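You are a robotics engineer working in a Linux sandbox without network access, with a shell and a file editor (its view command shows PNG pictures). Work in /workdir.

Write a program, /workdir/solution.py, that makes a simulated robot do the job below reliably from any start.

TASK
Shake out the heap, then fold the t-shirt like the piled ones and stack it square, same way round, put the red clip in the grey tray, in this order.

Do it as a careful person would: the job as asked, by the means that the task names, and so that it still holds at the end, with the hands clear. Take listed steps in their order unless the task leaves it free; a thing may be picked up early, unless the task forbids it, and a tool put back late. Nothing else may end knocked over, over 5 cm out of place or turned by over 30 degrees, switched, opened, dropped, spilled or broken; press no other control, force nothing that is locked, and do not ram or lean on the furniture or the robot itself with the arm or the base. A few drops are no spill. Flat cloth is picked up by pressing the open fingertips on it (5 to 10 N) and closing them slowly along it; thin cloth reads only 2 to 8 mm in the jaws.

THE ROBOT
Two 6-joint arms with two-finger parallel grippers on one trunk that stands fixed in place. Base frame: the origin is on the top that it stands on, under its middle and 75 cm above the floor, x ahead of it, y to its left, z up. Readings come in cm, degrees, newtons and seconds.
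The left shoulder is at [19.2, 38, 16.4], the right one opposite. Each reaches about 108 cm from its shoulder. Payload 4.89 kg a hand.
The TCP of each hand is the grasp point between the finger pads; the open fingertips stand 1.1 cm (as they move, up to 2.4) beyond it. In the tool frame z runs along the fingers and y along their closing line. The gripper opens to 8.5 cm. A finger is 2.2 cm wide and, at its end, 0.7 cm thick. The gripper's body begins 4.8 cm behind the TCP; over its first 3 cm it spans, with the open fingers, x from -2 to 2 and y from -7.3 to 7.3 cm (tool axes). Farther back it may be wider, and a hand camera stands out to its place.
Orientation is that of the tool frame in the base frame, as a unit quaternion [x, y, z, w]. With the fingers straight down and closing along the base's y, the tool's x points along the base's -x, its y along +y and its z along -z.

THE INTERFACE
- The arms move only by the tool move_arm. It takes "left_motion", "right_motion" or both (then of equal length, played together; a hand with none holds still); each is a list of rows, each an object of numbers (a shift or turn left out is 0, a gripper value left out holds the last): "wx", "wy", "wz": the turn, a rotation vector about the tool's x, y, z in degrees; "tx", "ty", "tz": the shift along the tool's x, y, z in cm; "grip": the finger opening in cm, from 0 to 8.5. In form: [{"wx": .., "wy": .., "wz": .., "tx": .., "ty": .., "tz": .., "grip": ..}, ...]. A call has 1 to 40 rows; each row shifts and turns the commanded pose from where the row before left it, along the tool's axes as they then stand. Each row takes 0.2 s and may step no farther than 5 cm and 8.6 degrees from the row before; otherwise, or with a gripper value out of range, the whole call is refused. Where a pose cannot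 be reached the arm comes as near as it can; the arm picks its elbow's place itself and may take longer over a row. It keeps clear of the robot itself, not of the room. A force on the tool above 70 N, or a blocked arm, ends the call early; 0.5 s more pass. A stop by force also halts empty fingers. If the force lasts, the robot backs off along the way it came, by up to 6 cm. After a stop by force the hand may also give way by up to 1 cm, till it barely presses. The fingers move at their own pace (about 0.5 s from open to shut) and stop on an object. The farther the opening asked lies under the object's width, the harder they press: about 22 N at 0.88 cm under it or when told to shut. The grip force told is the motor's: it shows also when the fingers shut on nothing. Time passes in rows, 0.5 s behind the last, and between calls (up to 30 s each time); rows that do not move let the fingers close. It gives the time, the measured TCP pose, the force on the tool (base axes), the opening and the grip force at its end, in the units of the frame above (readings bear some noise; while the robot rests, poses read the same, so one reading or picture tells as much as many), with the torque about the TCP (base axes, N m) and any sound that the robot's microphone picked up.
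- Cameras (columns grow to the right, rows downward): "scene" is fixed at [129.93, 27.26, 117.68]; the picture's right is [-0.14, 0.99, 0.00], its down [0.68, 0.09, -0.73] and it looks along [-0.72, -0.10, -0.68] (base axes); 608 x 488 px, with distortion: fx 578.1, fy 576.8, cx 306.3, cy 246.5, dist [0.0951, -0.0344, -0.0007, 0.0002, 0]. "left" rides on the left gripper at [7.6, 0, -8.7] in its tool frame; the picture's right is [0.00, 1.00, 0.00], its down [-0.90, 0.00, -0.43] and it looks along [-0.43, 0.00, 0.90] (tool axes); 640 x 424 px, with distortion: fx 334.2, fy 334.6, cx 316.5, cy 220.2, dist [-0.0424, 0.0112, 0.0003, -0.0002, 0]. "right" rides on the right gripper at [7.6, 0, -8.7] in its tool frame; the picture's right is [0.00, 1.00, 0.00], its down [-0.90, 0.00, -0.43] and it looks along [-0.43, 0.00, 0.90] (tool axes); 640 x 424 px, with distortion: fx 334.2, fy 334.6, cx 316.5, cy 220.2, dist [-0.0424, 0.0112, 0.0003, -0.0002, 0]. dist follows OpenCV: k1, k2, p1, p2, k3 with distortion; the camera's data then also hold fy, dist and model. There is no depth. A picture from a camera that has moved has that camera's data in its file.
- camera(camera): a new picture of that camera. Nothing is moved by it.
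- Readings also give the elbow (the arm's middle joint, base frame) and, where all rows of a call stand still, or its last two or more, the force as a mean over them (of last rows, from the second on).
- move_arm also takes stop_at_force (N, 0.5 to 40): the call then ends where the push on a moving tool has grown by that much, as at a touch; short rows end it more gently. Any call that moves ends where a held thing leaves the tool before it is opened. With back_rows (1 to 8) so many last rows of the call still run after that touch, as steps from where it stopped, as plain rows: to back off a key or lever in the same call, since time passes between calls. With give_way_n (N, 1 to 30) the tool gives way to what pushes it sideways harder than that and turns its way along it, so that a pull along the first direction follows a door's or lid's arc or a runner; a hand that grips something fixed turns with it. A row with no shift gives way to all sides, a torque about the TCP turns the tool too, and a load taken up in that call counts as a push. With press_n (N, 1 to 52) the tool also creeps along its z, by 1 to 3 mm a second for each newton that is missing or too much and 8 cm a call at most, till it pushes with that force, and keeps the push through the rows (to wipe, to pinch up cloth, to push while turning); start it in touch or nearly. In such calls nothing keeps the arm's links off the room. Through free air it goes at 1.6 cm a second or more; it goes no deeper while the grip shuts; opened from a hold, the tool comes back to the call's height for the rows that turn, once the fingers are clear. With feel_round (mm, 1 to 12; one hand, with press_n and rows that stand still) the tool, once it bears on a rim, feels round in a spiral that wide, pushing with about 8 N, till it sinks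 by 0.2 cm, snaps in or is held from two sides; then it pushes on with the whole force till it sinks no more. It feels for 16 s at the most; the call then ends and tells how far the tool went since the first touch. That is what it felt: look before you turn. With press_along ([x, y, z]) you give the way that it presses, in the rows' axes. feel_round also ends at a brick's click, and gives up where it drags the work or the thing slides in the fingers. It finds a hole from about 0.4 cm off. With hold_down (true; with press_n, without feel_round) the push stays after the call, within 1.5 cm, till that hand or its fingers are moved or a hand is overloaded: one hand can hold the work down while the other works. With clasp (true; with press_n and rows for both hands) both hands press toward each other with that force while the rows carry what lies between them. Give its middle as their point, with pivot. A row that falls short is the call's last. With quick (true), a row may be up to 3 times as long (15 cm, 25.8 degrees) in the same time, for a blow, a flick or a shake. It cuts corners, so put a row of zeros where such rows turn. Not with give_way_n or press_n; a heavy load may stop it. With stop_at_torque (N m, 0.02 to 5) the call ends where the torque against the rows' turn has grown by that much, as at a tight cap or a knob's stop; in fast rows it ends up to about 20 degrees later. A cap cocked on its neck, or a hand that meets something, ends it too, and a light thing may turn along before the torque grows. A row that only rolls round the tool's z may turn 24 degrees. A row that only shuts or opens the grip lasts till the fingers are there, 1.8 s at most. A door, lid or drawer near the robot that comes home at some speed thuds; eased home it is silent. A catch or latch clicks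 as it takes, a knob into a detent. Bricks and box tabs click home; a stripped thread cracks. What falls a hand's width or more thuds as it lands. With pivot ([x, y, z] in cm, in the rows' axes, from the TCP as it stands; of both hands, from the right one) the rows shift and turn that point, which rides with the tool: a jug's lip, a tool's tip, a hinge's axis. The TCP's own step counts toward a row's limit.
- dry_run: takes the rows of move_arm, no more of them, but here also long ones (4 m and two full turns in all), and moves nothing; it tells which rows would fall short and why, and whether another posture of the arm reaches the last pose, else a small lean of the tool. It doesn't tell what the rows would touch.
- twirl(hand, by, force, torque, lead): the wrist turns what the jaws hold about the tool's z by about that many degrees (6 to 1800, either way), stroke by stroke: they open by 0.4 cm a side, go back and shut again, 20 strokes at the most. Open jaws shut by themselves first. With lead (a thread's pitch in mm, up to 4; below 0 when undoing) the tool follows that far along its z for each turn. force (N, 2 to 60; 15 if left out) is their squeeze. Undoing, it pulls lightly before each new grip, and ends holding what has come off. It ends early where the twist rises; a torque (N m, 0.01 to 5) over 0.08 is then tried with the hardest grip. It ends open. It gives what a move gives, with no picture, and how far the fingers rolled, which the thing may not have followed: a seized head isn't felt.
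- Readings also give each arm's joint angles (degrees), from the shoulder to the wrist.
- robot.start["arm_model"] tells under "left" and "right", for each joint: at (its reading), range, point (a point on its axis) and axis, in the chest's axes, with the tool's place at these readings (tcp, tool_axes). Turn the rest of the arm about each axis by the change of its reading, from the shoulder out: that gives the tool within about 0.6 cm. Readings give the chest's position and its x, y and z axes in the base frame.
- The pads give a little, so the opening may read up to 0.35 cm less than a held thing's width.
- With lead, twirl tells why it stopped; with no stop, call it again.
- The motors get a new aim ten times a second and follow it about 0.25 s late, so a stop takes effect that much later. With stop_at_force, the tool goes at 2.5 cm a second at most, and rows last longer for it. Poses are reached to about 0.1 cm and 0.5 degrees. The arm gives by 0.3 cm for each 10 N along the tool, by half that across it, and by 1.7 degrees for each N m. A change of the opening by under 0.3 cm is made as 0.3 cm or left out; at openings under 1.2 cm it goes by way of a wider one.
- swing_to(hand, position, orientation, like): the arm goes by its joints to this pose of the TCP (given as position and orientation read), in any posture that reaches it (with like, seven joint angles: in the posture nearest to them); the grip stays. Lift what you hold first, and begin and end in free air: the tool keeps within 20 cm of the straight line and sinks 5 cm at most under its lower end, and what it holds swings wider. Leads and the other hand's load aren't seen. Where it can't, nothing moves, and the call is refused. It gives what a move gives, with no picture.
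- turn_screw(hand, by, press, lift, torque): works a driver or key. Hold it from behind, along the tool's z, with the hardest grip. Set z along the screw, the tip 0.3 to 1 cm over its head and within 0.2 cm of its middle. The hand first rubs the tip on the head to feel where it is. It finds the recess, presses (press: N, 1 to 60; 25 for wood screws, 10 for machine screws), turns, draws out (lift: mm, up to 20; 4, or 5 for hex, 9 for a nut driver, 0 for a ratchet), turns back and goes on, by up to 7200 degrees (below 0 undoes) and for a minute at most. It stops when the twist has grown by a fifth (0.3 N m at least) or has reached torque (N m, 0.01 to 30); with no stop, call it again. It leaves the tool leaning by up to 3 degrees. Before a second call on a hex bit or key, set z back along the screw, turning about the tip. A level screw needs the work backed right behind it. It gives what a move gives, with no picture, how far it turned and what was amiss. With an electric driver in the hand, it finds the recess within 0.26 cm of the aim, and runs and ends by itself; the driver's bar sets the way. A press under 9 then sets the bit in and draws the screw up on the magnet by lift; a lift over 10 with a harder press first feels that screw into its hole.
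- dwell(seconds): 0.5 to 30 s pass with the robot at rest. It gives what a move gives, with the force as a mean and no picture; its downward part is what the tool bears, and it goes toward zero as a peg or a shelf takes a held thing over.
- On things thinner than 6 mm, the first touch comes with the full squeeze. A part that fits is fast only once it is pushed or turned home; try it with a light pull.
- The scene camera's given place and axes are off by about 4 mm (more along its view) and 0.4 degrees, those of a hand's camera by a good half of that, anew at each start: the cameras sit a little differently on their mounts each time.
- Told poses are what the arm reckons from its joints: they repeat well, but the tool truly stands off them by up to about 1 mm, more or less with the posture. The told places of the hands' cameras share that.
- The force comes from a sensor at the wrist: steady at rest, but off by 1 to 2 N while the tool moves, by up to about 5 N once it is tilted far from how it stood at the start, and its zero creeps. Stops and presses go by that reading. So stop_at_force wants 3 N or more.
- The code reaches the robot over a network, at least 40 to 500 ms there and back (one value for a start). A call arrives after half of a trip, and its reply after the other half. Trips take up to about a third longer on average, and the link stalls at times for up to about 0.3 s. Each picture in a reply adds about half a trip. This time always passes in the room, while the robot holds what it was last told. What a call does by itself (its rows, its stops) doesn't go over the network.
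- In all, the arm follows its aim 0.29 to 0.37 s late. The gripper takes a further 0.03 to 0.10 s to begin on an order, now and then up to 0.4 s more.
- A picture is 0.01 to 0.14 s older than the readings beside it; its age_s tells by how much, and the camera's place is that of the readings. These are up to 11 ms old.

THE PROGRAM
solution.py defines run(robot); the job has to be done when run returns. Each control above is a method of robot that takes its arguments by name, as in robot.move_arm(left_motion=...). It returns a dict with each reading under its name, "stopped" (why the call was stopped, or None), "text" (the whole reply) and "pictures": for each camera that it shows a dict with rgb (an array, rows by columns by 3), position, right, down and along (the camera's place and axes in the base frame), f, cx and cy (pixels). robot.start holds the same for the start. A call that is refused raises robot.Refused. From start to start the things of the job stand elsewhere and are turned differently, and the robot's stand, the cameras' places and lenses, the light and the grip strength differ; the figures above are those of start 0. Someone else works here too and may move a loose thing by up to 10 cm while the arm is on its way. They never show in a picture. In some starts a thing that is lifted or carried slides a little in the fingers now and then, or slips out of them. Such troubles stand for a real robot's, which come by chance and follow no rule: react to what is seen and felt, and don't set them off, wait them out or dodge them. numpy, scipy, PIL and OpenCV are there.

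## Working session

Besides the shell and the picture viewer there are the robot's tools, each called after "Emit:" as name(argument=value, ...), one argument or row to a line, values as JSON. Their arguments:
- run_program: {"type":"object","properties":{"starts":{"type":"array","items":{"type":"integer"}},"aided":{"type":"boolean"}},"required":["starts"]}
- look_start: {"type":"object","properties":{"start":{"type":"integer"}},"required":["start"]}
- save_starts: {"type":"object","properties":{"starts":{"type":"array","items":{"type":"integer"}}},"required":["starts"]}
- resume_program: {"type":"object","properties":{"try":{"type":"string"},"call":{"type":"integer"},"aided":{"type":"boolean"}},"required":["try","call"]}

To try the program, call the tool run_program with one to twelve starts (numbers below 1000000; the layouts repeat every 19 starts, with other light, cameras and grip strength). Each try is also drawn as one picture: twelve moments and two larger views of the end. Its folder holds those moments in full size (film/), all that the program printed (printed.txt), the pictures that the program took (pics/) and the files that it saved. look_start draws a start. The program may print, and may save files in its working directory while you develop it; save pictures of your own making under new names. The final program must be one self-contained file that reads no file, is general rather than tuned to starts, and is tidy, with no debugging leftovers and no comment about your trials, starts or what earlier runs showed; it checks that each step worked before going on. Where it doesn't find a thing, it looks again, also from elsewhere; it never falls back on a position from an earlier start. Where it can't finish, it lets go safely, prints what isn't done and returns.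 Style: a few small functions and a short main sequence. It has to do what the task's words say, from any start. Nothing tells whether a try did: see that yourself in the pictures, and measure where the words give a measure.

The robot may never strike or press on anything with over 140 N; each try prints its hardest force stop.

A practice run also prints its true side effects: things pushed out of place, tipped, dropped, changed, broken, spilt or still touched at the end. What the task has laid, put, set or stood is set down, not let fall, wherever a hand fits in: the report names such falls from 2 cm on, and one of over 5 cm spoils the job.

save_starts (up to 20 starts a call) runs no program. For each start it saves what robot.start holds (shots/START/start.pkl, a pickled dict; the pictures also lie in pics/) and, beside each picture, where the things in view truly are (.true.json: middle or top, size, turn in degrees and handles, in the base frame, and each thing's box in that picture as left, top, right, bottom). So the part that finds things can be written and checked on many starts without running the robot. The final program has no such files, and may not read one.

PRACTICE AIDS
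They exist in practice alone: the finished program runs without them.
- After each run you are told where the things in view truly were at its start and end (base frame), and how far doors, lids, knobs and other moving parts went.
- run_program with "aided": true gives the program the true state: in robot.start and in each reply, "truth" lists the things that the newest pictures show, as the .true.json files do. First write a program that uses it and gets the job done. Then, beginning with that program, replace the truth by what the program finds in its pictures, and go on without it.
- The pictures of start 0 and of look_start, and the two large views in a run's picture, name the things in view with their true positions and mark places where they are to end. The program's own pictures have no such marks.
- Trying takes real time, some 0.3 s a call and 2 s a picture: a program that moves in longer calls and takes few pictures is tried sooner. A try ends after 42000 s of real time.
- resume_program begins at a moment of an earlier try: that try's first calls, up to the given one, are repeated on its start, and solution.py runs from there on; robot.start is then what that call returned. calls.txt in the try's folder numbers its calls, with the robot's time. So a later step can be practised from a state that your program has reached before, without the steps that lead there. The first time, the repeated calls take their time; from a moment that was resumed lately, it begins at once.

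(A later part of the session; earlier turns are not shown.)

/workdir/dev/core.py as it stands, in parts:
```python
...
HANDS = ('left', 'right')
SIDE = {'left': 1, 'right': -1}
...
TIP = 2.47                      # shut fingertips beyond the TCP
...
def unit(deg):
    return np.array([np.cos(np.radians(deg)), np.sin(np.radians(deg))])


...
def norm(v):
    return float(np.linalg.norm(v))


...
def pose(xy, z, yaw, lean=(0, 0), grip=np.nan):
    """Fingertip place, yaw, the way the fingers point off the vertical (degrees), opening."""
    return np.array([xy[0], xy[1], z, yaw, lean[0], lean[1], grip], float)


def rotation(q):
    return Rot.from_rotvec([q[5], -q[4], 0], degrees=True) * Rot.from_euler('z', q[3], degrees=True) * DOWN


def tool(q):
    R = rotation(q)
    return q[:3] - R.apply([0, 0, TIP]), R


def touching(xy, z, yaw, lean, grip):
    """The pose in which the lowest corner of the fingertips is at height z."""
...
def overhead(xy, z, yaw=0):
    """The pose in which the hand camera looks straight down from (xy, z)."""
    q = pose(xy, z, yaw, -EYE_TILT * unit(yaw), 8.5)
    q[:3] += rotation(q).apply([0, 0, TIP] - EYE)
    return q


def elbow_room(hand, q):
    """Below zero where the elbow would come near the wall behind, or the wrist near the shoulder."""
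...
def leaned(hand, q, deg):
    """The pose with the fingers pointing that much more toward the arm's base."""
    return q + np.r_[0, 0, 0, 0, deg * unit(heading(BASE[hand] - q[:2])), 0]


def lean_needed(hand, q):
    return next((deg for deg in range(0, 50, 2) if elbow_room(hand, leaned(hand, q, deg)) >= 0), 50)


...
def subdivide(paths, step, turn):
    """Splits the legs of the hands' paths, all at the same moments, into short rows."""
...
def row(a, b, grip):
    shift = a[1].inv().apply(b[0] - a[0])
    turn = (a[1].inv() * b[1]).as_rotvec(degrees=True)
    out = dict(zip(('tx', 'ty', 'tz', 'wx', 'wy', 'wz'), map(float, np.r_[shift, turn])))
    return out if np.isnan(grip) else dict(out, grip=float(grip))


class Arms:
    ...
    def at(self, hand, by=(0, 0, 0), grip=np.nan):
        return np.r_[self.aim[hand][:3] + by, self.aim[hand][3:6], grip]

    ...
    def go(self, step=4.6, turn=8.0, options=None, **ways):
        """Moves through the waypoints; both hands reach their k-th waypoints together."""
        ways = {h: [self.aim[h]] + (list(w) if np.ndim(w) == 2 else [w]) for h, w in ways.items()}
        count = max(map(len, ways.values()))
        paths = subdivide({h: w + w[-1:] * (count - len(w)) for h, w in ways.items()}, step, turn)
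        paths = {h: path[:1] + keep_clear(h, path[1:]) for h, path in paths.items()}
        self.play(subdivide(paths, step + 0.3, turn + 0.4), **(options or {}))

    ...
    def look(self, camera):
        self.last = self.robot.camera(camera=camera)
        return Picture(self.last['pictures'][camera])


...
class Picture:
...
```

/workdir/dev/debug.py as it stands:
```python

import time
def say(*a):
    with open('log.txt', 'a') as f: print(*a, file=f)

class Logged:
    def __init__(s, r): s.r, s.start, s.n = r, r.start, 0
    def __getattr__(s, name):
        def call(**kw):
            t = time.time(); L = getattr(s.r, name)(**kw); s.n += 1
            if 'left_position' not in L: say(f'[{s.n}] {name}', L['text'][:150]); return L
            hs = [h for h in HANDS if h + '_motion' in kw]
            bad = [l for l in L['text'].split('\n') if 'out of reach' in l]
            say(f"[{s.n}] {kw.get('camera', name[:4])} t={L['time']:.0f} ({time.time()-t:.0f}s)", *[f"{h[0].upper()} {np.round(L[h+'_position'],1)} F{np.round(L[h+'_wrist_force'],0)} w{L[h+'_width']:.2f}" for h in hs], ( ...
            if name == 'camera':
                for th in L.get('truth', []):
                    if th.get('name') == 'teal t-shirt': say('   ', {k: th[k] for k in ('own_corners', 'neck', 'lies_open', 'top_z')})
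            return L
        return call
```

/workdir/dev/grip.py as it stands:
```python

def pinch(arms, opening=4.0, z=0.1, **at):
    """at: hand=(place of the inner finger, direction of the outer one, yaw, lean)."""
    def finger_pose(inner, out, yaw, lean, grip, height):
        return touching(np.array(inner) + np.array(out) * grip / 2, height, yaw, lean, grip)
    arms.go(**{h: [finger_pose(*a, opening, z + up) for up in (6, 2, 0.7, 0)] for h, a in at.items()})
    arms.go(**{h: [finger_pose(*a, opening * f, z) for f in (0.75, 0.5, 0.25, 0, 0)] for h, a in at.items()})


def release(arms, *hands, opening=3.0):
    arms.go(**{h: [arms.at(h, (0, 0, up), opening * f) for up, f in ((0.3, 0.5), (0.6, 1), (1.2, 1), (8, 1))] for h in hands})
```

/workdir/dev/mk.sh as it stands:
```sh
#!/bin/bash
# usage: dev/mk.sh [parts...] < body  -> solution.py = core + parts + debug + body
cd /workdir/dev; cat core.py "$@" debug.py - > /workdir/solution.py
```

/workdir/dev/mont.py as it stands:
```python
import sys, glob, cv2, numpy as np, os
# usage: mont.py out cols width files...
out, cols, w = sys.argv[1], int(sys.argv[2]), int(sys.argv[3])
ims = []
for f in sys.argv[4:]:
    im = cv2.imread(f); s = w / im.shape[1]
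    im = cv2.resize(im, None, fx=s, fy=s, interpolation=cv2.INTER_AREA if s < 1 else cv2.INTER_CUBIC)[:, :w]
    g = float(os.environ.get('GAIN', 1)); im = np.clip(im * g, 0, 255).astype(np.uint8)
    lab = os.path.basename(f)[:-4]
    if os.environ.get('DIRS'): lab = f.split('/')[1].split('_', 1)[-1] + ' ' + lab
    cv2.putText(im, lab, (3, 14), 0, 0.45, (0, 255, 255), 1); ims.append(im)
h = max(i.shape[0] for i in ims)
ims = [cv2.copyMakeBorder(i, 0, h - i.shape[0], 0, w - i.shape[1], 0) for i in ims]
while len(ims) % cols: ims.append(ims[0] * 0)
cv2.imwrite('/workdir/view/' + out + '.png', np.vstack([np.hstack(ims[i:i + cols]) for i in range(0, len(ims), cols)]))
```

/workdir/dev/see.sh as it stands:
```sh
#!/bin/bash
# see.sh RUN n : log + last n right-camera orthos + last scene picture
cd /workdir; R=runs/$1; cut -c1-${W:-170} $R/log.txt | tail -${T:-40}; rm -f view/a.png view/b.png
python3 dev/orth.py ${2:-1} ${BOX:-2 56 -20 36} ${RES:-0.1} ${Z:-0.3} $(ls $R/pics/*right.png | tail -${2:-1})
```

View /workdir/view/b.png

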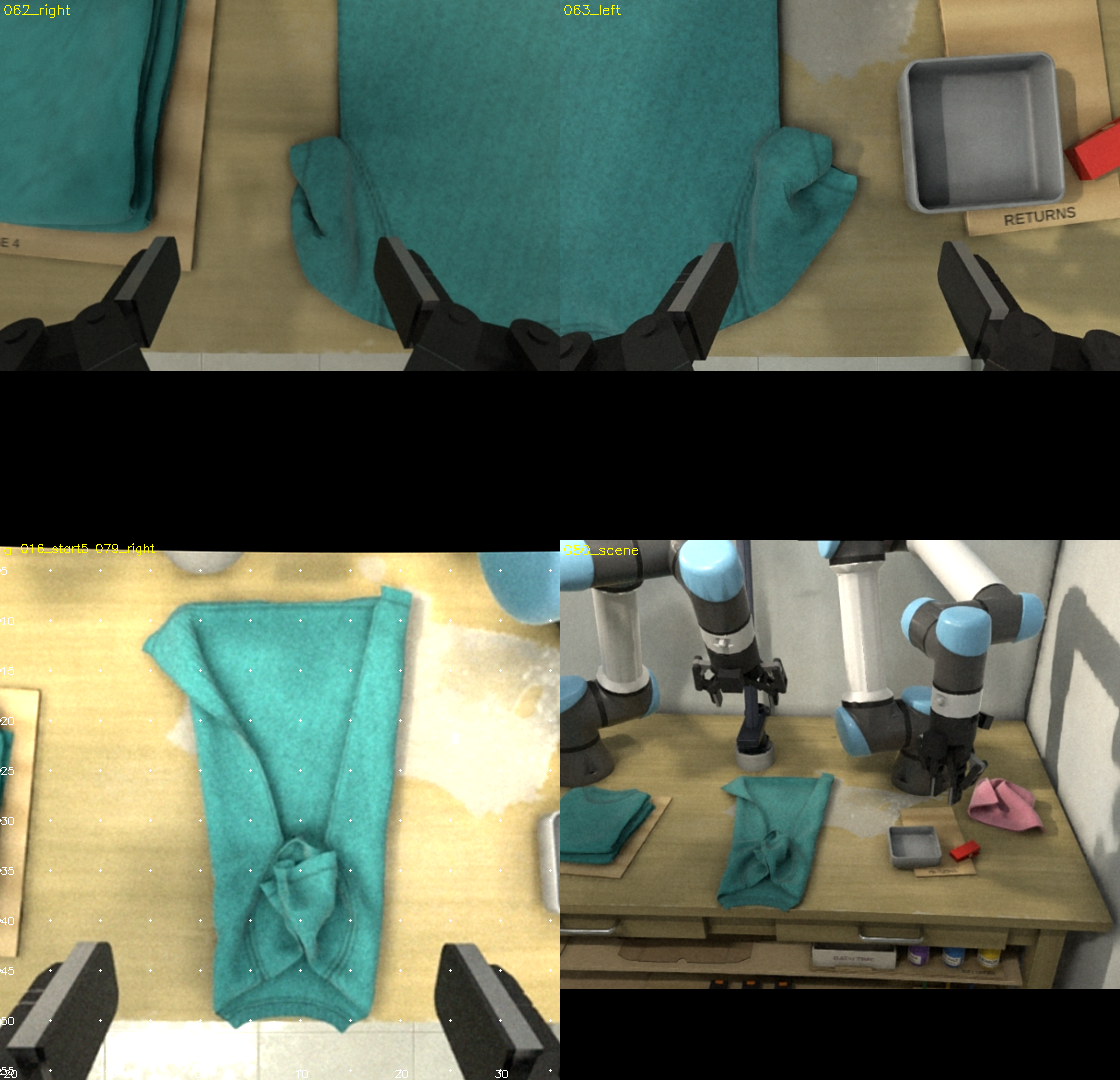

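```bash
cd /workdir && python3 - <<'EOF'
s=open('dev/core.py').read()
s=s.replace("""        self.last = self.robot.camera(camera=camera)
        return Picture(self.last['pictures'][camera])""","""        return Picture(self.robot.camera(camera=camera)['pictures'][camera])""")
open('dev/core.py','w').write(s)
s=open('dev/debug.py').read()
s=s.replace("""            if 'left_position' not in L: say(f'[{s.n}] {name}', L['text'][:150]); return L
""","""            if name == 'dry_run': return L
            if name == 'camera':
                say(f"[{s.n}] look {kw['camera']}", *[{k: th[k] for k in ('own_corners', 'neck', 'lies_open', 'top_z')} for th in L.get('truth', []) if th.get('name') == 'teal t-shirt'])
                return L
""")
s=s[:s.index("            if name == 'camera':\n                for")]+"""            return L
        return call

def dry(a, **qs):
    m = {}
    for h, q in qs.items():
        path = subdivide({h: [a.aim[h]] + (list(q) if np.ndim(q) == 2 else [q])}, 15, 40)[h]
        m[h + '_motion'] = [row(tool(p), tool(r), r[6]) for p, r in zip(path, path[1:])]
    n = max(map(len, m.values())); m = {k: v + [{'tx': 0.0}] * (n - len(v)) for k, v in m.items()}
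    t = a.robot.dry_run(**m)['text']
    return 'ok' if 'every row is in reach' in t else f'n={n} ' + t[t.find('row'):][:90].replace('\\n', ' ')
"""
open('dev/debug.py','w').write(s)
EOF
dev/mk.sh grip.py <<'EOF'

def run(robot):
    a = Arms(Logged(robot))
    a.go(right=pose((35, -25), 22, 0), left=pose((30, 22), 15, -45))
    for p in ((11, 24), (11, 28), (14, 24), (14, 28), (14, 31)):
        for yaw, d in ((0, 180), (-180, 180), (-45, 135), (135, 135), (-90, 90)):
            l = next(l for l in range(0, 70, 2) if elbow_room('left', touching(p, 0.1, yaw, l * unit(d), 4)) >= 0)
            say(p, yaw, l, dry(a, left=[pose((30, 18), 12, yaw, l * unit(d), 4), touching(p, 0.1, yaw, l * unit(d), 4)]))
    a.go(left=[pose((42, 45), 30, -20), pose((32, 62), 30, 0)])
    a.go(right=pose((28, 10), 15, 90))
    for p in ((10, 24), (10, 28), (12, 31), (10, 10), (10, 5), (10, 0), (10, -4), (10, -8), (13, 0)):
        for yaw in (0, 180):
            say('R', p, yaw, dry(a, right=[pose((28, 10), 12, yaw, (0, 0), 4), touching(p, 0.1, yaw, (0, 0), 4)]))
EOF
```

```text
(no output)
```

Emit:
resume_program(
  try="010_start5",
  call=43,
)

```text
start 5: the program ran to its end; ended at 92 s after 46 calls; force stops 0; side effects: none; picture: runs/017_start5/film.png
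truly, at the start (base frame, cm): teal t-shirt middle [26.9, 10.1, 3.7], its own corners (two of the hem, then the upper outer ends) [[18.9, 10.1, 0.2], [26.3, 11.3, 0.1], [31.8, 0.7, 0.1], [21.5, 18.3, 0.1]], the middle of its top edge [35.2, 8.8, 0.5], 19% lying open; red clip middle [34.6, 49.0, 1.6], turned 120.0 degrees; grey tray top [34.0, 38.6, 1.0], turned 4.0 degrees; clip tray middle [34.0, 38.6, 2.0], turned 4.0 degrees; returns board middle [29.6, 43.5, 0.3], turned 97.0 degrees; washcloth middle [17.0, 59.8, 2.2], its own corners [[18.1, 64.6, 0.3], [10.9, 55.8, 0.3], [20.4, 57.7, 3.9], [26.3, 66.8, 0.3]], 28% lying open; folded teal t-shirt middle [28.8, -29.5, 3.7], turned 86.0 degrees; folded teal t-shirt middle [28.9, -28.3, 1.6], turned 84.0 degrees; stock board middle [29.5, -29.1, 0.3], turned 85.0 degrees
truly, at the end (base frame, cm): teal t-shirt middle [30.3, 8.7, 0.5], its own corners (two of the hem, then the upper outer ends) [[8.4, -7.9, 0.4], [7.6, 24.5, 0.7], [37.6, 30.0, 0.1], [38.5, -11.1, 0.1]], the middle of its top edge [50.0, 9.1, 0.5], 93% lying open; red clip middle [34.6, 49.0, 1.6], turned 120.0 degrees; grey tray top [34.0, 38.6, 1.0], turned 4.0 degrees; clip tray middle [34.0, 38.6, 2.0], turned 4.0 degrees; washcloth middle [17.0, 59.8, 2.2], its own corners [[18.1, 64.6, 0.3], [10.9, 55.8, 0.3], [20.4, 57.7, 3.9], [26.3, 66.8, 0.3]], 28% lying open; right drawer of the table middle [30.2, 34.0, -9.5], slid to 0.0 (shut 0.0, open 31.0); returns board middle [29.6, 43.5, 0.3], turned 97.0 degrees; folded teal t-shirt middle [28.8, -29.5, 3.7], turned 86.0 degrees; folded teal t-shirt middle [28.9, -28.3, 1.6], turned 84.0 degrees; stock board middle [29.5, -29.1, 0.3], turned 85.0 degrees; brown mailer right inner wall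 middle [30.5, 8.9, -25.6], turned to 0.0 degrees (shut 90.0, open 0.0); brown mailer right wall top middle [30.5, 5.5, -25.6], turned to 0.0 degrees (shut 90.0, open 0.0); brown mailer right outer wall middle [30.5, 2.0, -25.6], turned to -0.0 degrees (shut 90.0, open 0.0); gift box middle [28.5, 26.8, -22.7], turned 90.0 degrees; left drawer of the table middle [30.2, -26.0, -9.5], slid to 0.0 (shut 0.0, open 31.0)
truly, parts that move: right drawer of the table slides from 0 (shut) to 310 (open) mm: 0 at the start, 0 to 0 on the way, 0 at the end; left drawer of the table slides from 0 (shut) to 310 (open) mm: 0 at the start, 0 to 0 on the way, 0 at the end; brown mailer right inner wall turns from 90 (shut) to 0 (open) degrees: 0 at the start, 0 to 0 on the way, 0 at the end; brown mailer right wall top turns from 90 (shut) to 0 (open) degrees: 0 at the start, 0 to 0 on the way, 0 at the end; brown mailer right outer wall turns from 90 (shut) to 0 (open) degrees: -0 at the start, -0 to -0 on the way, -0 at the end
```

```bash
cd /workdir && cat runs/017_start5/log.txt | cut -c1-150
```

```text
[1] move t=81 (2s) L [30.1 21.9 17.5] F[0. 0. 0.] w3.00 R [ 34.9 -25.   24.6] F[ 1. -0. -1.] w8.53 
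(11, 24) 0 28 n=4 row 4 (row 4: the arm would meet the robot's body; short by 2.4 cm and 0.0 degrees; no cle
(11, 24) -180 28 ok
(11, 24) -45 20 ok
(11, 24) 135 20 ok
(11, 24) -90 18 ok
(11, 28) 0 36 n=4 row 4 (row 4: the arm would meet the robot's body; short by 3.9 cm and 0.0 degrees; no cle
(11, 28) -180 36 n=7 row 7 (row 7: joint 6 at its end (1 is at the shoulder); short by 3.1 cm and 1.0 degrees; 
(11, 28) -45 26 n=3 row 3 (row 3: the arm would meet the robot's body; short by 0.4 cm and 0.0 degrees; no cle
(11, 28) 135 26 ok
(11, 28) -90 26 ok
(14, 24) 0 22 n=4 row 4 (row 4: the arm would meet the robot's body; short by 1.1 cm and 0.0 degrees; no cle
(14, 24) -180 22 ok
(14, 24) -45 16 ok
(14, 24) 135 16 ok
(14, 24) -90 16 ok
(14, 28) 0 28 n=4 row 4 (row 4: the arm would meet the robot's body; short by 3.1 cm and 0.0 degrees; no cle
(14, 28) -180 28 n=7 row 7 (row 7: joint 6 at its end (1 is at the shoulder); short by 2.5 cm and 0.0 degrees; 
(14, 28) -45 22 ok
(14, 28) 135 22 ok
(14, 28) -90 24 ok
(14, 31) 0 32 n=4 row 4 (row 4: the arm would meet the robot's body; short by 3.8 cm and 0.0 degrees; no cle
(14, 31) -180 32 n=7 row 7 (row 7: joint 6 at its end (1 is at the shoulder); short by 8.8 cm and 0.0 degrees; 
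(14, 31) -45 26 ok
(14, 31) 135 26 ok
(14, 31) -90 32 ok
[27] move t=87 (2s) L [32.  62.  32.4] F[ 0. -0.  0.] w3.00 
[28] move t=90 (2s) R [28.1 10.  17.4] F[ 1. -1. -1.] w8.53 
R (10, 24) 0 n=5 row 5 (row 5: the arm would meet the other arm; short by 9.5 cm and 0.0 degrees; no clear 
R (10, 24) 180 n=5 row 5 (row 5: the arm would meet the other arm; short by 9.5 cm and 0.0 degrees; no clear 
R (10, 28) 0 n=5 row 4, 5 (row 4: the arm would meet the other arm; short by 0.6 cm and 0.0 degrees; no cle
R (10, 28) 180 n=5 row 4, 5 (row 4: the arm would meet the other arm; short by 0.6 cm and 0.0 degrees; no cle
R (12, 31) 0 n=5 row 4, 5 (row 4: the arm would meet the other arm; short by 2.3 cm and 0.0 degrees; no cle
R (12, 31) 180 n=5 row 4, 5 (row 4: the arm would meet the other arm; short by 2.3 cm and 0.0 degrees; no cle
R (10, 10) 0 ok
R (10, 10) 180 ok
R (10, 5) 0 ok
R (10, 5) 180 ok
R (10, 0) 0 n=5 row 5 (row 5: the arm would meet the robot's body; short by 1.0 cm and 0.0 degrees; no cle
R (10, 0) 180 ok
R (10, -4) 0 ok
R (10, -4) 180 ok
R (10, -8) 0 ok
R (10, -8) 180 ok
R (13, 0) 0 ok
R (13, 0) 180 ok
```

```bash
cd /workdir && dev/mk.sh grip.py <<'EOF'

def flip(a, h, p, o, yaw, lean, way):
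    p = np.array(p); inw = np.array([0, -SIDE[h]])
    pinch(a, opening=3.5 if abs(yaw) > 45 else 4, **{h: (p, o, yaw, lean)})
    a.go(**{h: [pose(p + i * inw + (x, 0), z, yaw - SIDE[h] * t) for i, x, z, t in way]})
    release(a, h)

def run(robot):
    a = Arms(Logged(robot))
    corner = [(0.3, 0, 2.5, 10), (1.8, -0.3, 4.5, 30), (4, -0.6, 5.5, 50), (6.5, -0.8, 5.2, 70), (9, -0.8, 3.8, 85), (11, -0.8, 1.2, 100)]
    a.go(right=pose((20, -8), 13, 90), left=pose((35, 30), 15, -90))
    flip(a, 'right', (10.2, -6.0), (-1, 0), 90, (0, 0), corner)
    a.go(right=[pose((25, -5), 18, 130), pose((35, -20), 22, 90)], left=pose((25, 24), 12, -90, (0, 20)))
    flip(a, 'left', (9.6, 23.3), (-1, 0), -90, (0, 20), corner)
    a.go(left=[pose((25, 20), 15, -130), pose((45, 42), 22, -45)], right=[pose((35, -20), 25, 45), overhead((35, 8), 48)])
    a.look('right')
    a.go(right=pose((38, -10), 13, 0), left=pose((45, 38), 22, 0))
    sleeve = lambda d: [(d * (1 - np.cos(t)) / 2, 0, 0.38 * d * np.sin(t) + t / np.pi * 1.5, 0) for t in np.linspace(0, np.pi, 8)[1:]]
    flip(a, 'right', (39, -9), (0, -1), 0, (0, 0), sleeve(17))
    a.go(right=pose((35, -20), 22, 0), left=pose((38, 28), 13, 0))
    flip(a, 'left', (38, 27.5), (0, 1), 0, (0, 0), sleeve(17.5))
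    a.go(left=pose((45, 42), 22, -45), right=overhead((35, 8), 48))
    a.look('right'); a.look('scene')
EOF
```

```text
(no output)
```

Emit:
resume_program(
  try="010_start5",
  call=43,
)

```text
start 5: the program ran to its end; ended at 137 s after 25 calls; force stops 0; side effects: none; picture: runs/018_start5/film.png
truly, at the start (base frame, cm): teal t-shirt middle [26.9, 10.1, 3.7], its own corners (two of the hem, then the upper outer ends) [[18.9, 10.1, 0.2], [26.3, 11.3, 0.1], [31.8, 0.7, 0.1], [21.5, 18.3, 0.1]], the middle of its top edge [35.2, 8.8, 0.5], 19% lying open; red clip middle [34.6, 49.0, 1.6], turned 120.0 degrees; grey tray top [34.0, 38.6, 1.0], turned 4.0 degrees; clip tray middle [34.0, 38.6, 2.0], turned 4.0 degrees; returns board middle [29.6, 43.5, 0.3], turned 97.0 degrees; washcloth middle [17.0, 59.8, 2.2], its own corners [[18.1, 64.6, 0.3], [10.9, 55.8, 0.3], [20.4, 57.7, 3.9], [26.3, 66.8, 0.3]], 28% lying open; folded teal t-shirt middle [28.8, -29.5, 3.7], turned 86.0 degrees; folded teal t-shirt middle [28.9, -28.3, 1.6], turned 84.0 degrees; stock board middle [29.5, -29.1, 0.3], turned 85.0 degrees
truly, at the end (base frame, cm): teal t-shirt middle [26.6, 8.3, 0.8], its own corners (two of the hem, then the upper outer ends) [[8.5, 3.0, 5.2], [6.5, 13.5, 2.5], [35.7, 30.7, 0.5], [31.6, -10.6, 0.1]], the middle of its top edge [46.4, 7.6, 0.5], 73% lying open; red clip middle [34.6, 49.0, 1.6], turned 120.0 degrees; grey tray top [34.0, 38.6, 1.0], turned 4.0 degrees; clip tray middle [34.0, 38.6, 2.0], turned 4.0 degrees; returns board middle [29.6, 43.5, 0.3], turned 97.0 degrees; right drawer of the table middle [30.2, 34.0, -9.5], slid to 0.0 (shut 0.0, open 31.0); washcloth middle [17.0, 59.8, 2.2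], its own corners [[18.1, 64.6, 0.3], [10.9, 55.8, 0.3], [20.4, 57.7, 3.9], [26.3, 66.8, 0.3]], 28% lying open
truly, parts that move: right drawer of the table slides from 0 (shut) to 310 (open) mm: 0 at the start, 0 to 0 on the way, 0 at the end; left drawer of the table slides from 0 (shut) to 310 (open) mm: 0 at the start, 0 to 0 on the way, 0 at the end; brown mailer right outer wall turns from 90 (shut) to 0 (open) degrees: -0 at the start, -0 to -0 on the way, -0 at the end; brown mailer right wall top turns from 90 (shut) to 0 (open) degrees: 0 at the start, 0 to 0 on the way, 0 at the end; brown mailer right inner wall turns from 90 (shut) to 0 (open) degrees: 0 at the start, 0 to 0 on the way, 0 at the end; brown mailer left outer wall turns from 90 (shut) to 0 (open) degrees: -0 at the start, -0 to -0 on the way, -0 at the end; brown mailer front wall turns from 90 (shut) to 0 (open) degrees: 0 at the start, 0 to 0 on the way, 0 at the end; brown mailer right front ear turns from 90 (shut) to 0 (open) degrees: -0 at the start, -0 to -0 on the way, -0 at the end
```

```bash
cd /workdir && dev/see.sh 018_start5 2
```

```text
[1] move t=82 (3s) L [34.9 30.  17.5] F[ 0.  0. -0.] w3.00 R [20.  -8.  15.5] F[ 0. -1. -1.] w8.53 
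[2] move t=84 (5s) R [ 8.5 -6.   2.6] F[ 0. -0.  2.] w3.56 
[3] move t=86 (12s) R [10.3 -6.   2.7] F[-0. -0.  1.] w0.32 
[4] move t=90 (29s) R [9.5 5.  3.8] F[ 1. -2.  1.] w0.32 
[5] move t=92 (12s) R [ 9.5  5.1 11.7] F[-1. -1. -2.] w3.00 
[6] move t=95 (3s) L [25.  23.2 14.3] F[ 1.  1. -1.] w3.00 R [ 34.9 -20.   24.6] F[ 0. -1. -2.] w3.00 
[7] move t=97 (4s) L [ 7.9 22.4  2.7] F[1. 2. 2.] w3.51 
[8] move t=99 (12s) L [ 9.6 22.4  2.8] F[-0.  1.  3.] w0.27 
[9] move t=105 (44s) L [ 8.8 12.3  3.7] F[0. 1. 2.] w0.27 
[10] move t=107 (14s) L [ 8.8 12.2 11.6] F[ 0.  0. -1.] w3.05 
[11] move t=114 (7s) L [45.  42.  24.5] F[ 0.  0. -0.] w3.05 R [38.2  8.  36.9] F[ 1. -0. -2.] w8.53 
[12] look right
[13] move t=116 (2s) L [45.  37.9 24.6] F[ 0.  0. -0.] w3.05 R [ 38.  -10.1  15.6] F[ 0. -0. -1.] w8.53 
[14] move t=118 (5s) R [ 39.  -11.1   2.5] F[-0.  0.  0.] w4.00 
[15] move t=120 (13s) R [39.  -9.1  2.7] F[ 0. -1. -1.] w0.00 
[16] move t=122 (6s) R [39.1  8.   4. ] F[ 0. -1. -1.] w0.00 
[17] move t=124 (1s) R [39.1  7.9 12. ] F[ 0. -1. -1.] w3.00 
[18] move t=126 (1s) L [38.  28.  15.5] F[-0.  1.  0.] w3.05 R [ 35.  -20.   24.7] F[ 2.  0. -1.] w3.00 
[19] move t=128 (4s) L [38.1 29.4  2.5] F[0. 0. 2.] w4.05 
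[20] move t=130 (11s) L [38.1 27.4  2.7] F[-0.  2.  2.] w0.00 
[21] move t=132 (7s) L [38.   9.9  4.1] F[0. 0. 0.] w0.00 
[22] move t=134 (4s) L [38. 10. 12.] F[-1.  1. -0.] w3.00 
[23] move t=136 (2s) L [45.  42.  24.4] F[ 0.  1. -0.] w3.00 R [38.2  8.1 37. ] F[ 0. -1. -1.] w8.53 
[24] look right
[25] look scene
```

View /workdir/view/a.png

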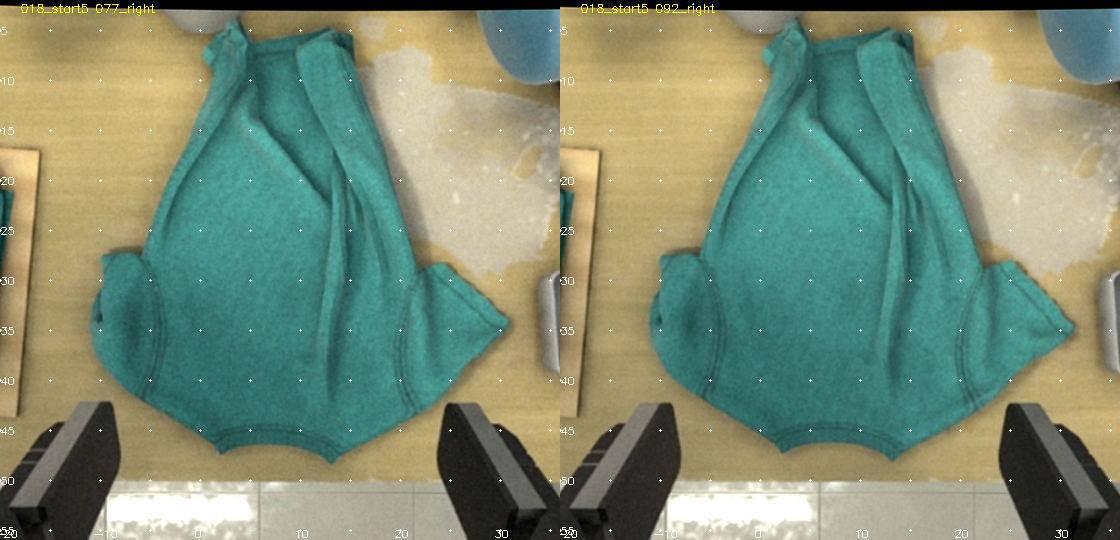

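```bash
cd /workdir && dev/mk.sh grip.py <<'EOF'

def side_fold(a, line, o, **at):
    """at: hand=(inner finger, yaw, lean, end height)"""
    o = np.array(o, float)
    pinch(a, **{h: (p, o, yaw, lean) for h, (p, yaw, lean, z) in at.items()})
    ways = {}
    for h, (p, yaw, lean, z) in at.items():
        r = (np.array(p) - line) @ o
        ways[h] = [touching(p - o * (r + 0.15) * (1 - np.cos(t)), 0.76 * r * np.sin(t) + z * t / np.pi, yaw, np.array(lean) * (1 - 0.5 * t / np.pi), 0) for t in np.linspace(0, np.pi, 9)[1:]]
    a.go(**ways)
    release(a, *at)

def run(robot):
    a = Arms(Logged(robot))
    a.go(right=[pose((35, -15), 20, 0), pose((16, -8), 10, 0)], left=[pose((45, 20), 15, -45), pose((40, -8), 10, 0)])
    side_fold(a, np.array([0, -0.6]), (0, -1), right=((11, -5.3), 0, (0, 0), 0.8), left=((39, -9), 0, (0, 0), 1.5))
    a.go(right=[pose((22, -15), 15, 0), pose((35, -15), 20, 0), pose((40, -10), 15, 0)], left=[pose((40, 20), 15, -60), pose((28, 22), 15, -120), pose((16, 20), 10, -180, (-26, 0))])
    a.go(right=pose((39, 27), 10, 0))
    side_fold(a, np.array([0, 18.2]), (0, 1), left=((11.5, 22.8), -180, (-26, 0), 0.8), right=((38, 27.5), 0, (0, 0), 1.8))
    a.go(right=pose((40, -12), 20, 0))
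    a.go(left=[pose((28, 22), 15, -120), pose((45, 42), 22, -45)], right=[pose((38, -12), 30, 0), overhead((35, 8), 48)])
    a.look('right'); a.look('scene')
EOF
```

```text
(no output)
```

Emit:
resume_program(
  try="010_start5",
  call=43,
)

```text
start 5: the program crashed; ended at 99 s after 7 calls; force stops 0; side effects: none; picture: runs/019_start5/film.png
truly, at the start (base frame, cm): teal t-shirt middle [26.9, 10.1, 3.7], its own corners (two of the hem, then the upper outer ends) [[18.9, 10.1, 0.2], [26.3, 11.3, 0.1], [31.8, 0.7, 0.1], [21.5, 18.3, 0.1]], the middle of its top edge [35.2, 8.8, 0.5], 19% lying open; red clip middle [34.6, 49.0, 1.6], turned 120.0 degrees; grey tray top [34.0, 38.6, 1.0], turned 4.0 degrees; clip tray middle [34.0, 38.6, 2.0], turned 4.0 degrees; returns board middle [29.6, 43.5, 0.3], turned 97.0 degrees; washcloth middle [17.0, 59.8, 2.2], its own corners [[18.1, 64.6, 0.3], [10.9, 55.8, 0.3], [20.4, 57.7, 3.9], [26.3, 66.8, 0.3]], 28% lying open; folded teal t-shirt middle [28.8, -29.5, 3.7], turned 86.0 degrees; folded teal t-shirt middle [28.9, -28.3, 1.6], turned 84.0 degrees; stock board middle [29.5, -29.1, 0.3], turned 85.0 degrees
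truly, at the end (base frame, cm): teal t-shirt middle [30.2, 11.4, 0.7], its own corners (two of the hem, then the upper outer ends) [[8.1, 4.5, 1.2], [7.3, 24.0, 0.8], [37.6, 30.0, 0.1], [38.6, 6.7, 2.0]], the middle of its top edge [49.8, 8.9, 0.5], 71% lying open; red clip middle [34.6, 49.0, 1.6], turned 120.0 degrees; grey tray top [34.0, 38.6, 1.0], turned 4.0 degrees; clip tray middle [34.0, 38.6, 2.0], turned 4.0 degrees; right drawer of the table middle [30.2, 34.0, -9.5], slid to 0.0 (shut 0.0, open 31.0); returns board middle [29.6, 43.5, 0.3], turned 97.0 degrees; gift box middle [28.5, 26.8, -22.7], turned 90.0 degrees; purple jar middle [39.8, 40.8, -21.8], turned 27.0 degrees; washcloth middle [17.0, 59.8, 2.2], its own corners [[18.1, 64.6, 0.3], [10.9, 55.8, 0.3], [20.4, 57.7, 3.9], [26.3, 66.8, 0.3]], 28% lying open; brown mailer right inner wall middle [30.5, 8.9, -25.6], turned to 0.0 degrees (shut 90.0, open 0.0); brown mailer right wall top middle [30.5, 5.5, -25.6], turned to 0.0 degrees (shut 90.0, open 0.0); gift board middle [28.5, 38.0, -24.8], turned 90.0 degrees; brown mailer right front ear middle [39.2, 1.0, -25.6], turned to -0.0 degrees (shut 90.0, open 0.0); brown mailer right outer wall middle [30.5, 2.0, -25.6], turned to -0.0 degrees (shut 90.0, open 0.0)
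truly, parts that move: right drawer of the table slides from 0 (shut) to 310 (open) mm: 0 at the start, 0 to 0 on the way, 0 at the end; left drawer of the table slides from 0 (shut) to 310 (open) mm: 0 at the start, 0 to 0 on the way, 0 at the end; brown mailer front wall turns from 90 (shut) to 0 (open) degrees: 0 at the start, 0 to 0 on the way, 0 at the end; brown mailer right front ear turns from 90 (shut) to 0 (open) degrees: -0 at the start, -0 to -0 on the way, -0 at the end; brown mailer right outer wall turns from 90 (shut) to 0 (open) degrees: -0 at the start, -0 to -0 on the way, -0 at the end; brown mailer left front ear turns from 90 (shut) to 0 (open) degrees: -0 at the start, -0 to -0 on the way, -0 at the end; brown mailer right wall top turns from 90 (shut) to 0 (open) degrees: 0 at the start, 0 to 0 on the way, 0 at the end; brown mailer left outer wall turns from 90 (shut) to 0 (open) degrees: -0 at the start, -0 to -0 on the way, -0 at the end
Traceback (most recent call last):
  File "solution.py", line 262, in run
    a.go(right=pose((39, 27), 10, 0))
    ~~~~^^^^^^^^^^^^^^^^^^^^^^^^^^^^^
  File "solution.py", line 148, in go
    self.play(subdivide(paths, step + 0.3, turn + 0.4), **(options or {}))
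    ~~~~~~~~~^^^^^^^^^^^^^^^^^^^^^^^^^^^^^^^^^^^^^^^^^^^^^^^^^^^^^^^^^^^^^
  File "solution.py", line 160, in play
    raise Trouble(self.last['stopped'] or 'an arm fell short')
<run_path>.Trouble: an arm fell short
```

```bash
cd /workdir && dev/see.sh 019_start5 1 && GAIN=1.2 python3 dev/mont.py b 2 560 view/a.png runs/019_start5/film/11*
```

```text
[1] move t=82 (3s) L [40.  -8.  12.6] F[-0.  0. -0.] w3.00 R [16.  -8.  12.5] F[ 1. -1. -0.] w8.53 
[2] move t=84 (7s) L [ 39.1 -11.1   2.8] F[-0.  0.  6.] w4.05 R [11.1 -7.3  2.5] F[ 0. -1.  1.] w4.00 
[3] move t=86 (18s) L [39.1 -9.2  3. ] F[ 0. -2.  7.] w0.43 R [11.1 -5.4  2.6] F[ 1. -2.  2.] w0.35 
[4] move t=88 (22s) L [39.   8.   4.1] F[ 0. -0.  1.] w0.41 R [11.2  4.4  3.3] F[-0. -0.  1.] w0.35 
[5] move t=90 (12s) L [39.   8.  12.1] F[ 0.  0. -1.] w3.05 R [11.1  4.4 11.3] F[ 1. -1. -2.] w2.97 
[6] move t=96 (5s) L [17.1 20.  12.3] F[2. 0. 1.] w3.05 R [ 40.  -10.1  17.6] F[ 0. -1.  0.] w2.97 
[7] move t=99 (2s) R [39.3 20.2 13.3] F[ 0. -1. -1.] w2.97  right hand out of reach, approached as far as the arm can: row 8 (row 8: the arm would meet the other arm; sho
```

View /workdir/view/b.png

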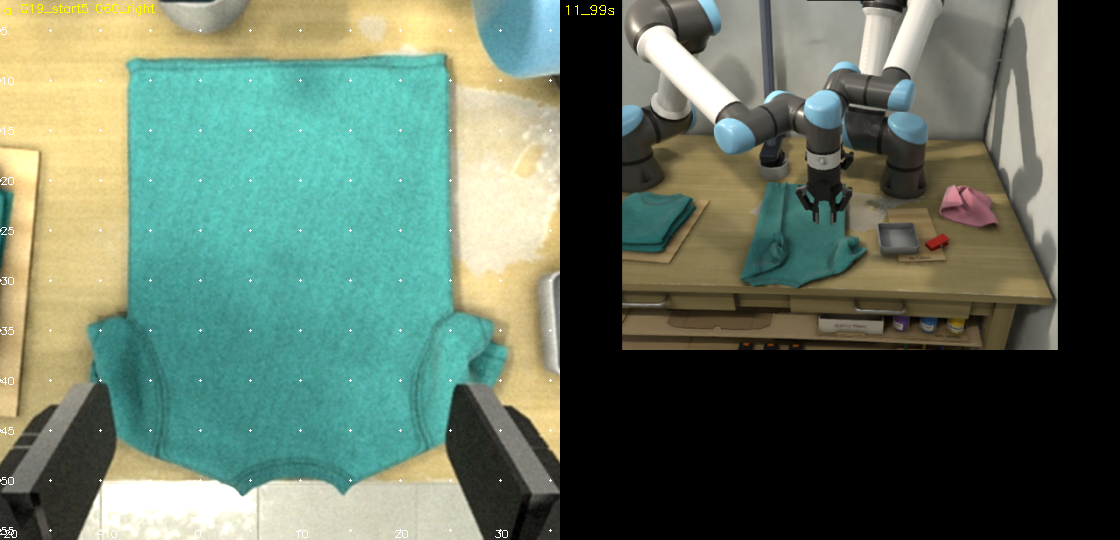

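```bash
cd /workdir && cat > dev/coll.py <<'EOF'
import sys; sys.path.insert(0, '/workdir/dev')
from core import *
M = np.diag([1., -1, 1])
def links(hand, q):
    p, R = tool(q); A = R.as_matrix()
    if hand == 'left': p = M @ p; A = M @ A @ M
    z = A[:, 2]; w2 = p - 24.2 * z; base = np.array([6, -42, 16.4]); d = w2 - base; r = np.hypot(*d[:2])
    if r < 13.3: return None
    q1 = np.arctan2(d[1], d[0]) - np.arcsin(13.3 / r)
    u = np.array([np.cos(q1), np.sin(q1), 0]); n = np.array([-u[1], u[0], 0]); up = np.array([0, 0, 1.])
    a5 = np.cross(z, n); a5 /= np.linalg.norm(a5); w1 = w2 - 10 * a5 - 13.3 * n
    f, h = (w1 - base) @ u, (w1 - base)[2]; D = np.hypot(f, h)
    if D > 81.3 or D < 11.8: return None
    el = np.arctan2(h, f) + np.arccos((42.5**2 + D * D - 39.2**2) / (85 * D))
    e = base + 42.5 * (np.cos(el) * u + np.sin(el) * up); x, y = A[:, 0], A[:, 1]
    x0 = -a5; q6 = np.degrees(np.arctan2(np.cross(x0, x) @ z, x0 @ x))
    L = dict(base=(base - 10 * up, base + 2 * up, 6.5), shoulder=(base, base + 14 * n, 6.2), upper=(base + 13.8 * n, e + 13.8 * n, 5.2), elbow=(e + 14 * n, e, 6.0), fore=(e + 0.7 * n, w1 + 0.7 * n, 4.0),
             w1=(w1, w1 + 13.3 * n, 4.0), w2=(w1 + 13.3 * n - 2 * a5, w2, 4.0), w3=(w2 - 2 * z, p - 10 * z, 4.0), bar=(p - 6 * z - 5 * y, p - 6 * z + 5 * y, 2.3), fing=(p - 5 * z, p + 1 * z, 1.5), cam=(p - 10 * z + 4 * x, p - 9.5 * z + 8 * x, 2.5))
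    if hand == 'left': L = {k: (M @ a, M @ b, r) for k, (a, b, r) in L.items()}
    return L, round(q6), round(D), round(np.degrees(q1))
T = np.linspace(0, 1, 15)[:, None]
def gap(a, b):
    P = a[0] + T * (a[1] - a[0]); d = b[1] - b[0]; t = np.clip((P - b[0]) @ d / (d @ d), 0, 1)
    return np.linalg.norm(P - b[0] - t[:, None] * d, axis=1).min() - a[2] - b[2]
POLE = dict(pole=(np.zeros(3), np.array([0, 0, 150.]), 2.0), foot=(np.array([0, 0, 0.]), np.array([0, 0, 9.]), 5.0))
def check(auto=True, **qs):
    out = []; Ls = {}; info = []
    for h, q in qs.items():
        if auto: q = leaned(h, q, lean_needed(h, q))
        r = links(h, q)
        if r is None: return -99, h + ' unreachable'
        L = Ls[h] = r[0]; info.append(f'{h[0]}: q1={r[3]} q6={r[1]} D={r[2]} room={elbow_room(h, q):.0f}')
        out += [(gap(L[a], b), f'{h[0]}.{a}-{k}') for a in L if a != 'base' for k, b in POLE.items()]
        out += [(gap(L[a], L[b]), f'{h[0]}.{a}-{b}') for a in ('w2', 'w3', 'bar', 'fing', 'cam') for b in ('base', 'shoulder', 'upper')]
        out += [(gap(L[a], L['fore']), f'{h[0]}.{a}-fore') for a in ('bar', 'cam', 'fing')]
    if len(Ls) == 2: out += [(gap(a, b), f'l.{i}-r.{j}') for i, a in Ls['left'].items() for j, b in Ls['right'].items()]
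    g, w = min(out); return round(g, 1), w + '  ' + ' '.join(info)
def tcp(p, yaw, lean=(0, 0)):
    q = pose(p, p[2], yaw, lean); q[:3] += rotation(q).apply([0, 0, TIP]); return q
if __name__ == '__main__':
    print('limit', check(False, left=tcp((17.1, 20, 12.3), -180, (-26, 0)), right=tcp((39.3, 20.2, 13.3), 0, (0, 5))))
    print('limit', check(False, left=tcp((17.1, 20, 12.3), -180, (-26, 0)), right=tcp((39.3, 20.2, 13.3), 0)))
    for p, yaw, l, d, res in (((11, 24), 0, 28, 180, '2.4'), ((14, 24), 0, 22, 180, '1.1'), ((14, 28), 0, 28, 180, '3.1'), ((11, 28), -45, 26, 135, '0.4'), ((11, 24), -45, 20, 135, 'ok'), ((14, 31), -45, 26, 135, 'ok'), ((11, 28), -180, 36, 180, 'j6'), ((11, 28), 135, 26, 135, 'ok')):
        print(res, check(False, left=touching(p, 0.1, yaw, l * unit(d), 4)))
    for p, yaw, res in (((10, 0), 0, '1.0'), ((10, 5), 0, 'ok'), ((10, -4), 0, 'ok'), ((13, 0), 0, 'ok')): print(res, check(False, right=touching(p, 0.1, yaw, (0, 0), 4)))
    for c, yaw, res in (((49, 8, 2.6), 0, 'ok'), ((28, 8, 20), 0, 'ok'), ((18, -30, 7), 0, 'no'), ((44, -30, 28), 0, 'ok'), ((19, -33, 7), 20, 'no'), ((38, -24, 28), 20, 'ok'), ((17, -9, 7), -30, 'ok'), ((38, -22, 28), -30, 'ok')):
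        print(res, c, check(False, **{h: tcp(np.array(c) + np.r_[SIDE[h] * 7.3 * unit(90 + yaw), 0], yaw - 90 * SIDE[h]) for h in HANDS}))
EOF
python3 dev/coll.py
```

```text
limit (np.float64(1.1), 'l.cam-r.cam  l: q1=20 q6=-162 D=29 room=0 r: q1=50 q6=50 D=61 room=24')
limit (np.float64(0.4), 'l.w3-r.w2  l: q1=20 q6=-162 D=29 room=0 r: q1=51 q6=51 D=63 room=24')
2.4 (np.float64(-0.4), 'l.cam-shoulder  l: q1=14 q6=12 D=17 room=2')
1.1 (np.float64(0.9), 'l.cam-shoulder  l: q1=14 q6=13 D=17 room=2')
3.1 (np.float64(-1.5), 'l.cam-shoulder  l: q1=2 q6=2 D=17 room=4')
0.4 (np.float64(0.6), 'l.cam-shoulder  l: q1=28 q6=-15 D=18 room=1')
ok (np.float64(2.6), 'l.cam-shoulder  l: q1=35 q6=-9 D=19 room=1')
ok (np.float64(0.7), 'l.cam-shoulder  l: q1=18 q6=-25 D=17 room=1')
j6 (np.float64(3.8), 'l.w3-shoulder  l: q1=2 q6=-178 D=17 room=7')
ok (np.float64(6.0), 'l.w2-upper  l: q1=28 q6=165 D=18 room=1')
1.0 (np.float64(-4.0), 'r.cam-foot  r: q1=66 q6=66 D=32 room=11')
ok (np.float64(-1.4), 'r.cam-foot  r: q1=69 q6=69 D=37 room=12')
ok (np.float64(-2.2), 'r.cam-foot  r: q1=64 q6=64 D=28 room=10')
ok (np.float64(-1.7), 'r.cam-foot  r: q1=62 q6=62 D=32 room=12')
ok (49, 8, 2.6) (np.float64(6.6), 'l.w2-r.w2  l: q1=17 q6=-73 D=40 room=29 r: q1=32 q6=-58 D=50 room=30')
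ok (28, 8, 20) (np.float64(6.6), 'l.w2-r.w2  l: q1=28 q6=-62 D=35 room=-0 r: q1=47 q6=-43 D=46 room=10')
no (18, -30, 7) (-99, 'right unreachable')
ok (44, -30, 28) (np.float64(6.2), 'l.w2-r.w2  l: q1=49 q6=-41 D=73 room=26 r: q1=-13 q6=-103 D=44 room=8')
no (19, -33, 7) (np.float64(-4.8), 'l.w3-r.upper  l: q1=70 q6=0 D=60 room=17 r: q1=-50 q6=-160 D=15 room=-1')
ok (38, -24, 28) (np.float64(5.4), 'l.w2-r.w2  l: q1=52 q6=-18 D=65 room=19 r: q1=-4 q6=-114 D=43 room=6')
ok (17, -9, 7) (np.float64(6.6), 'l.w2-r.w2  l: q1=55 q6=-65 D=38 room=13 r: q1=46 q6=-14 D=21 room=-1')
ok (38, -22, 28) (np.float64(6.6), 'l.w2-r.w2  l: q1=47 q6=-73 D=67 room=22 r: q1=1 q6=-59 D=40 room=0')
```

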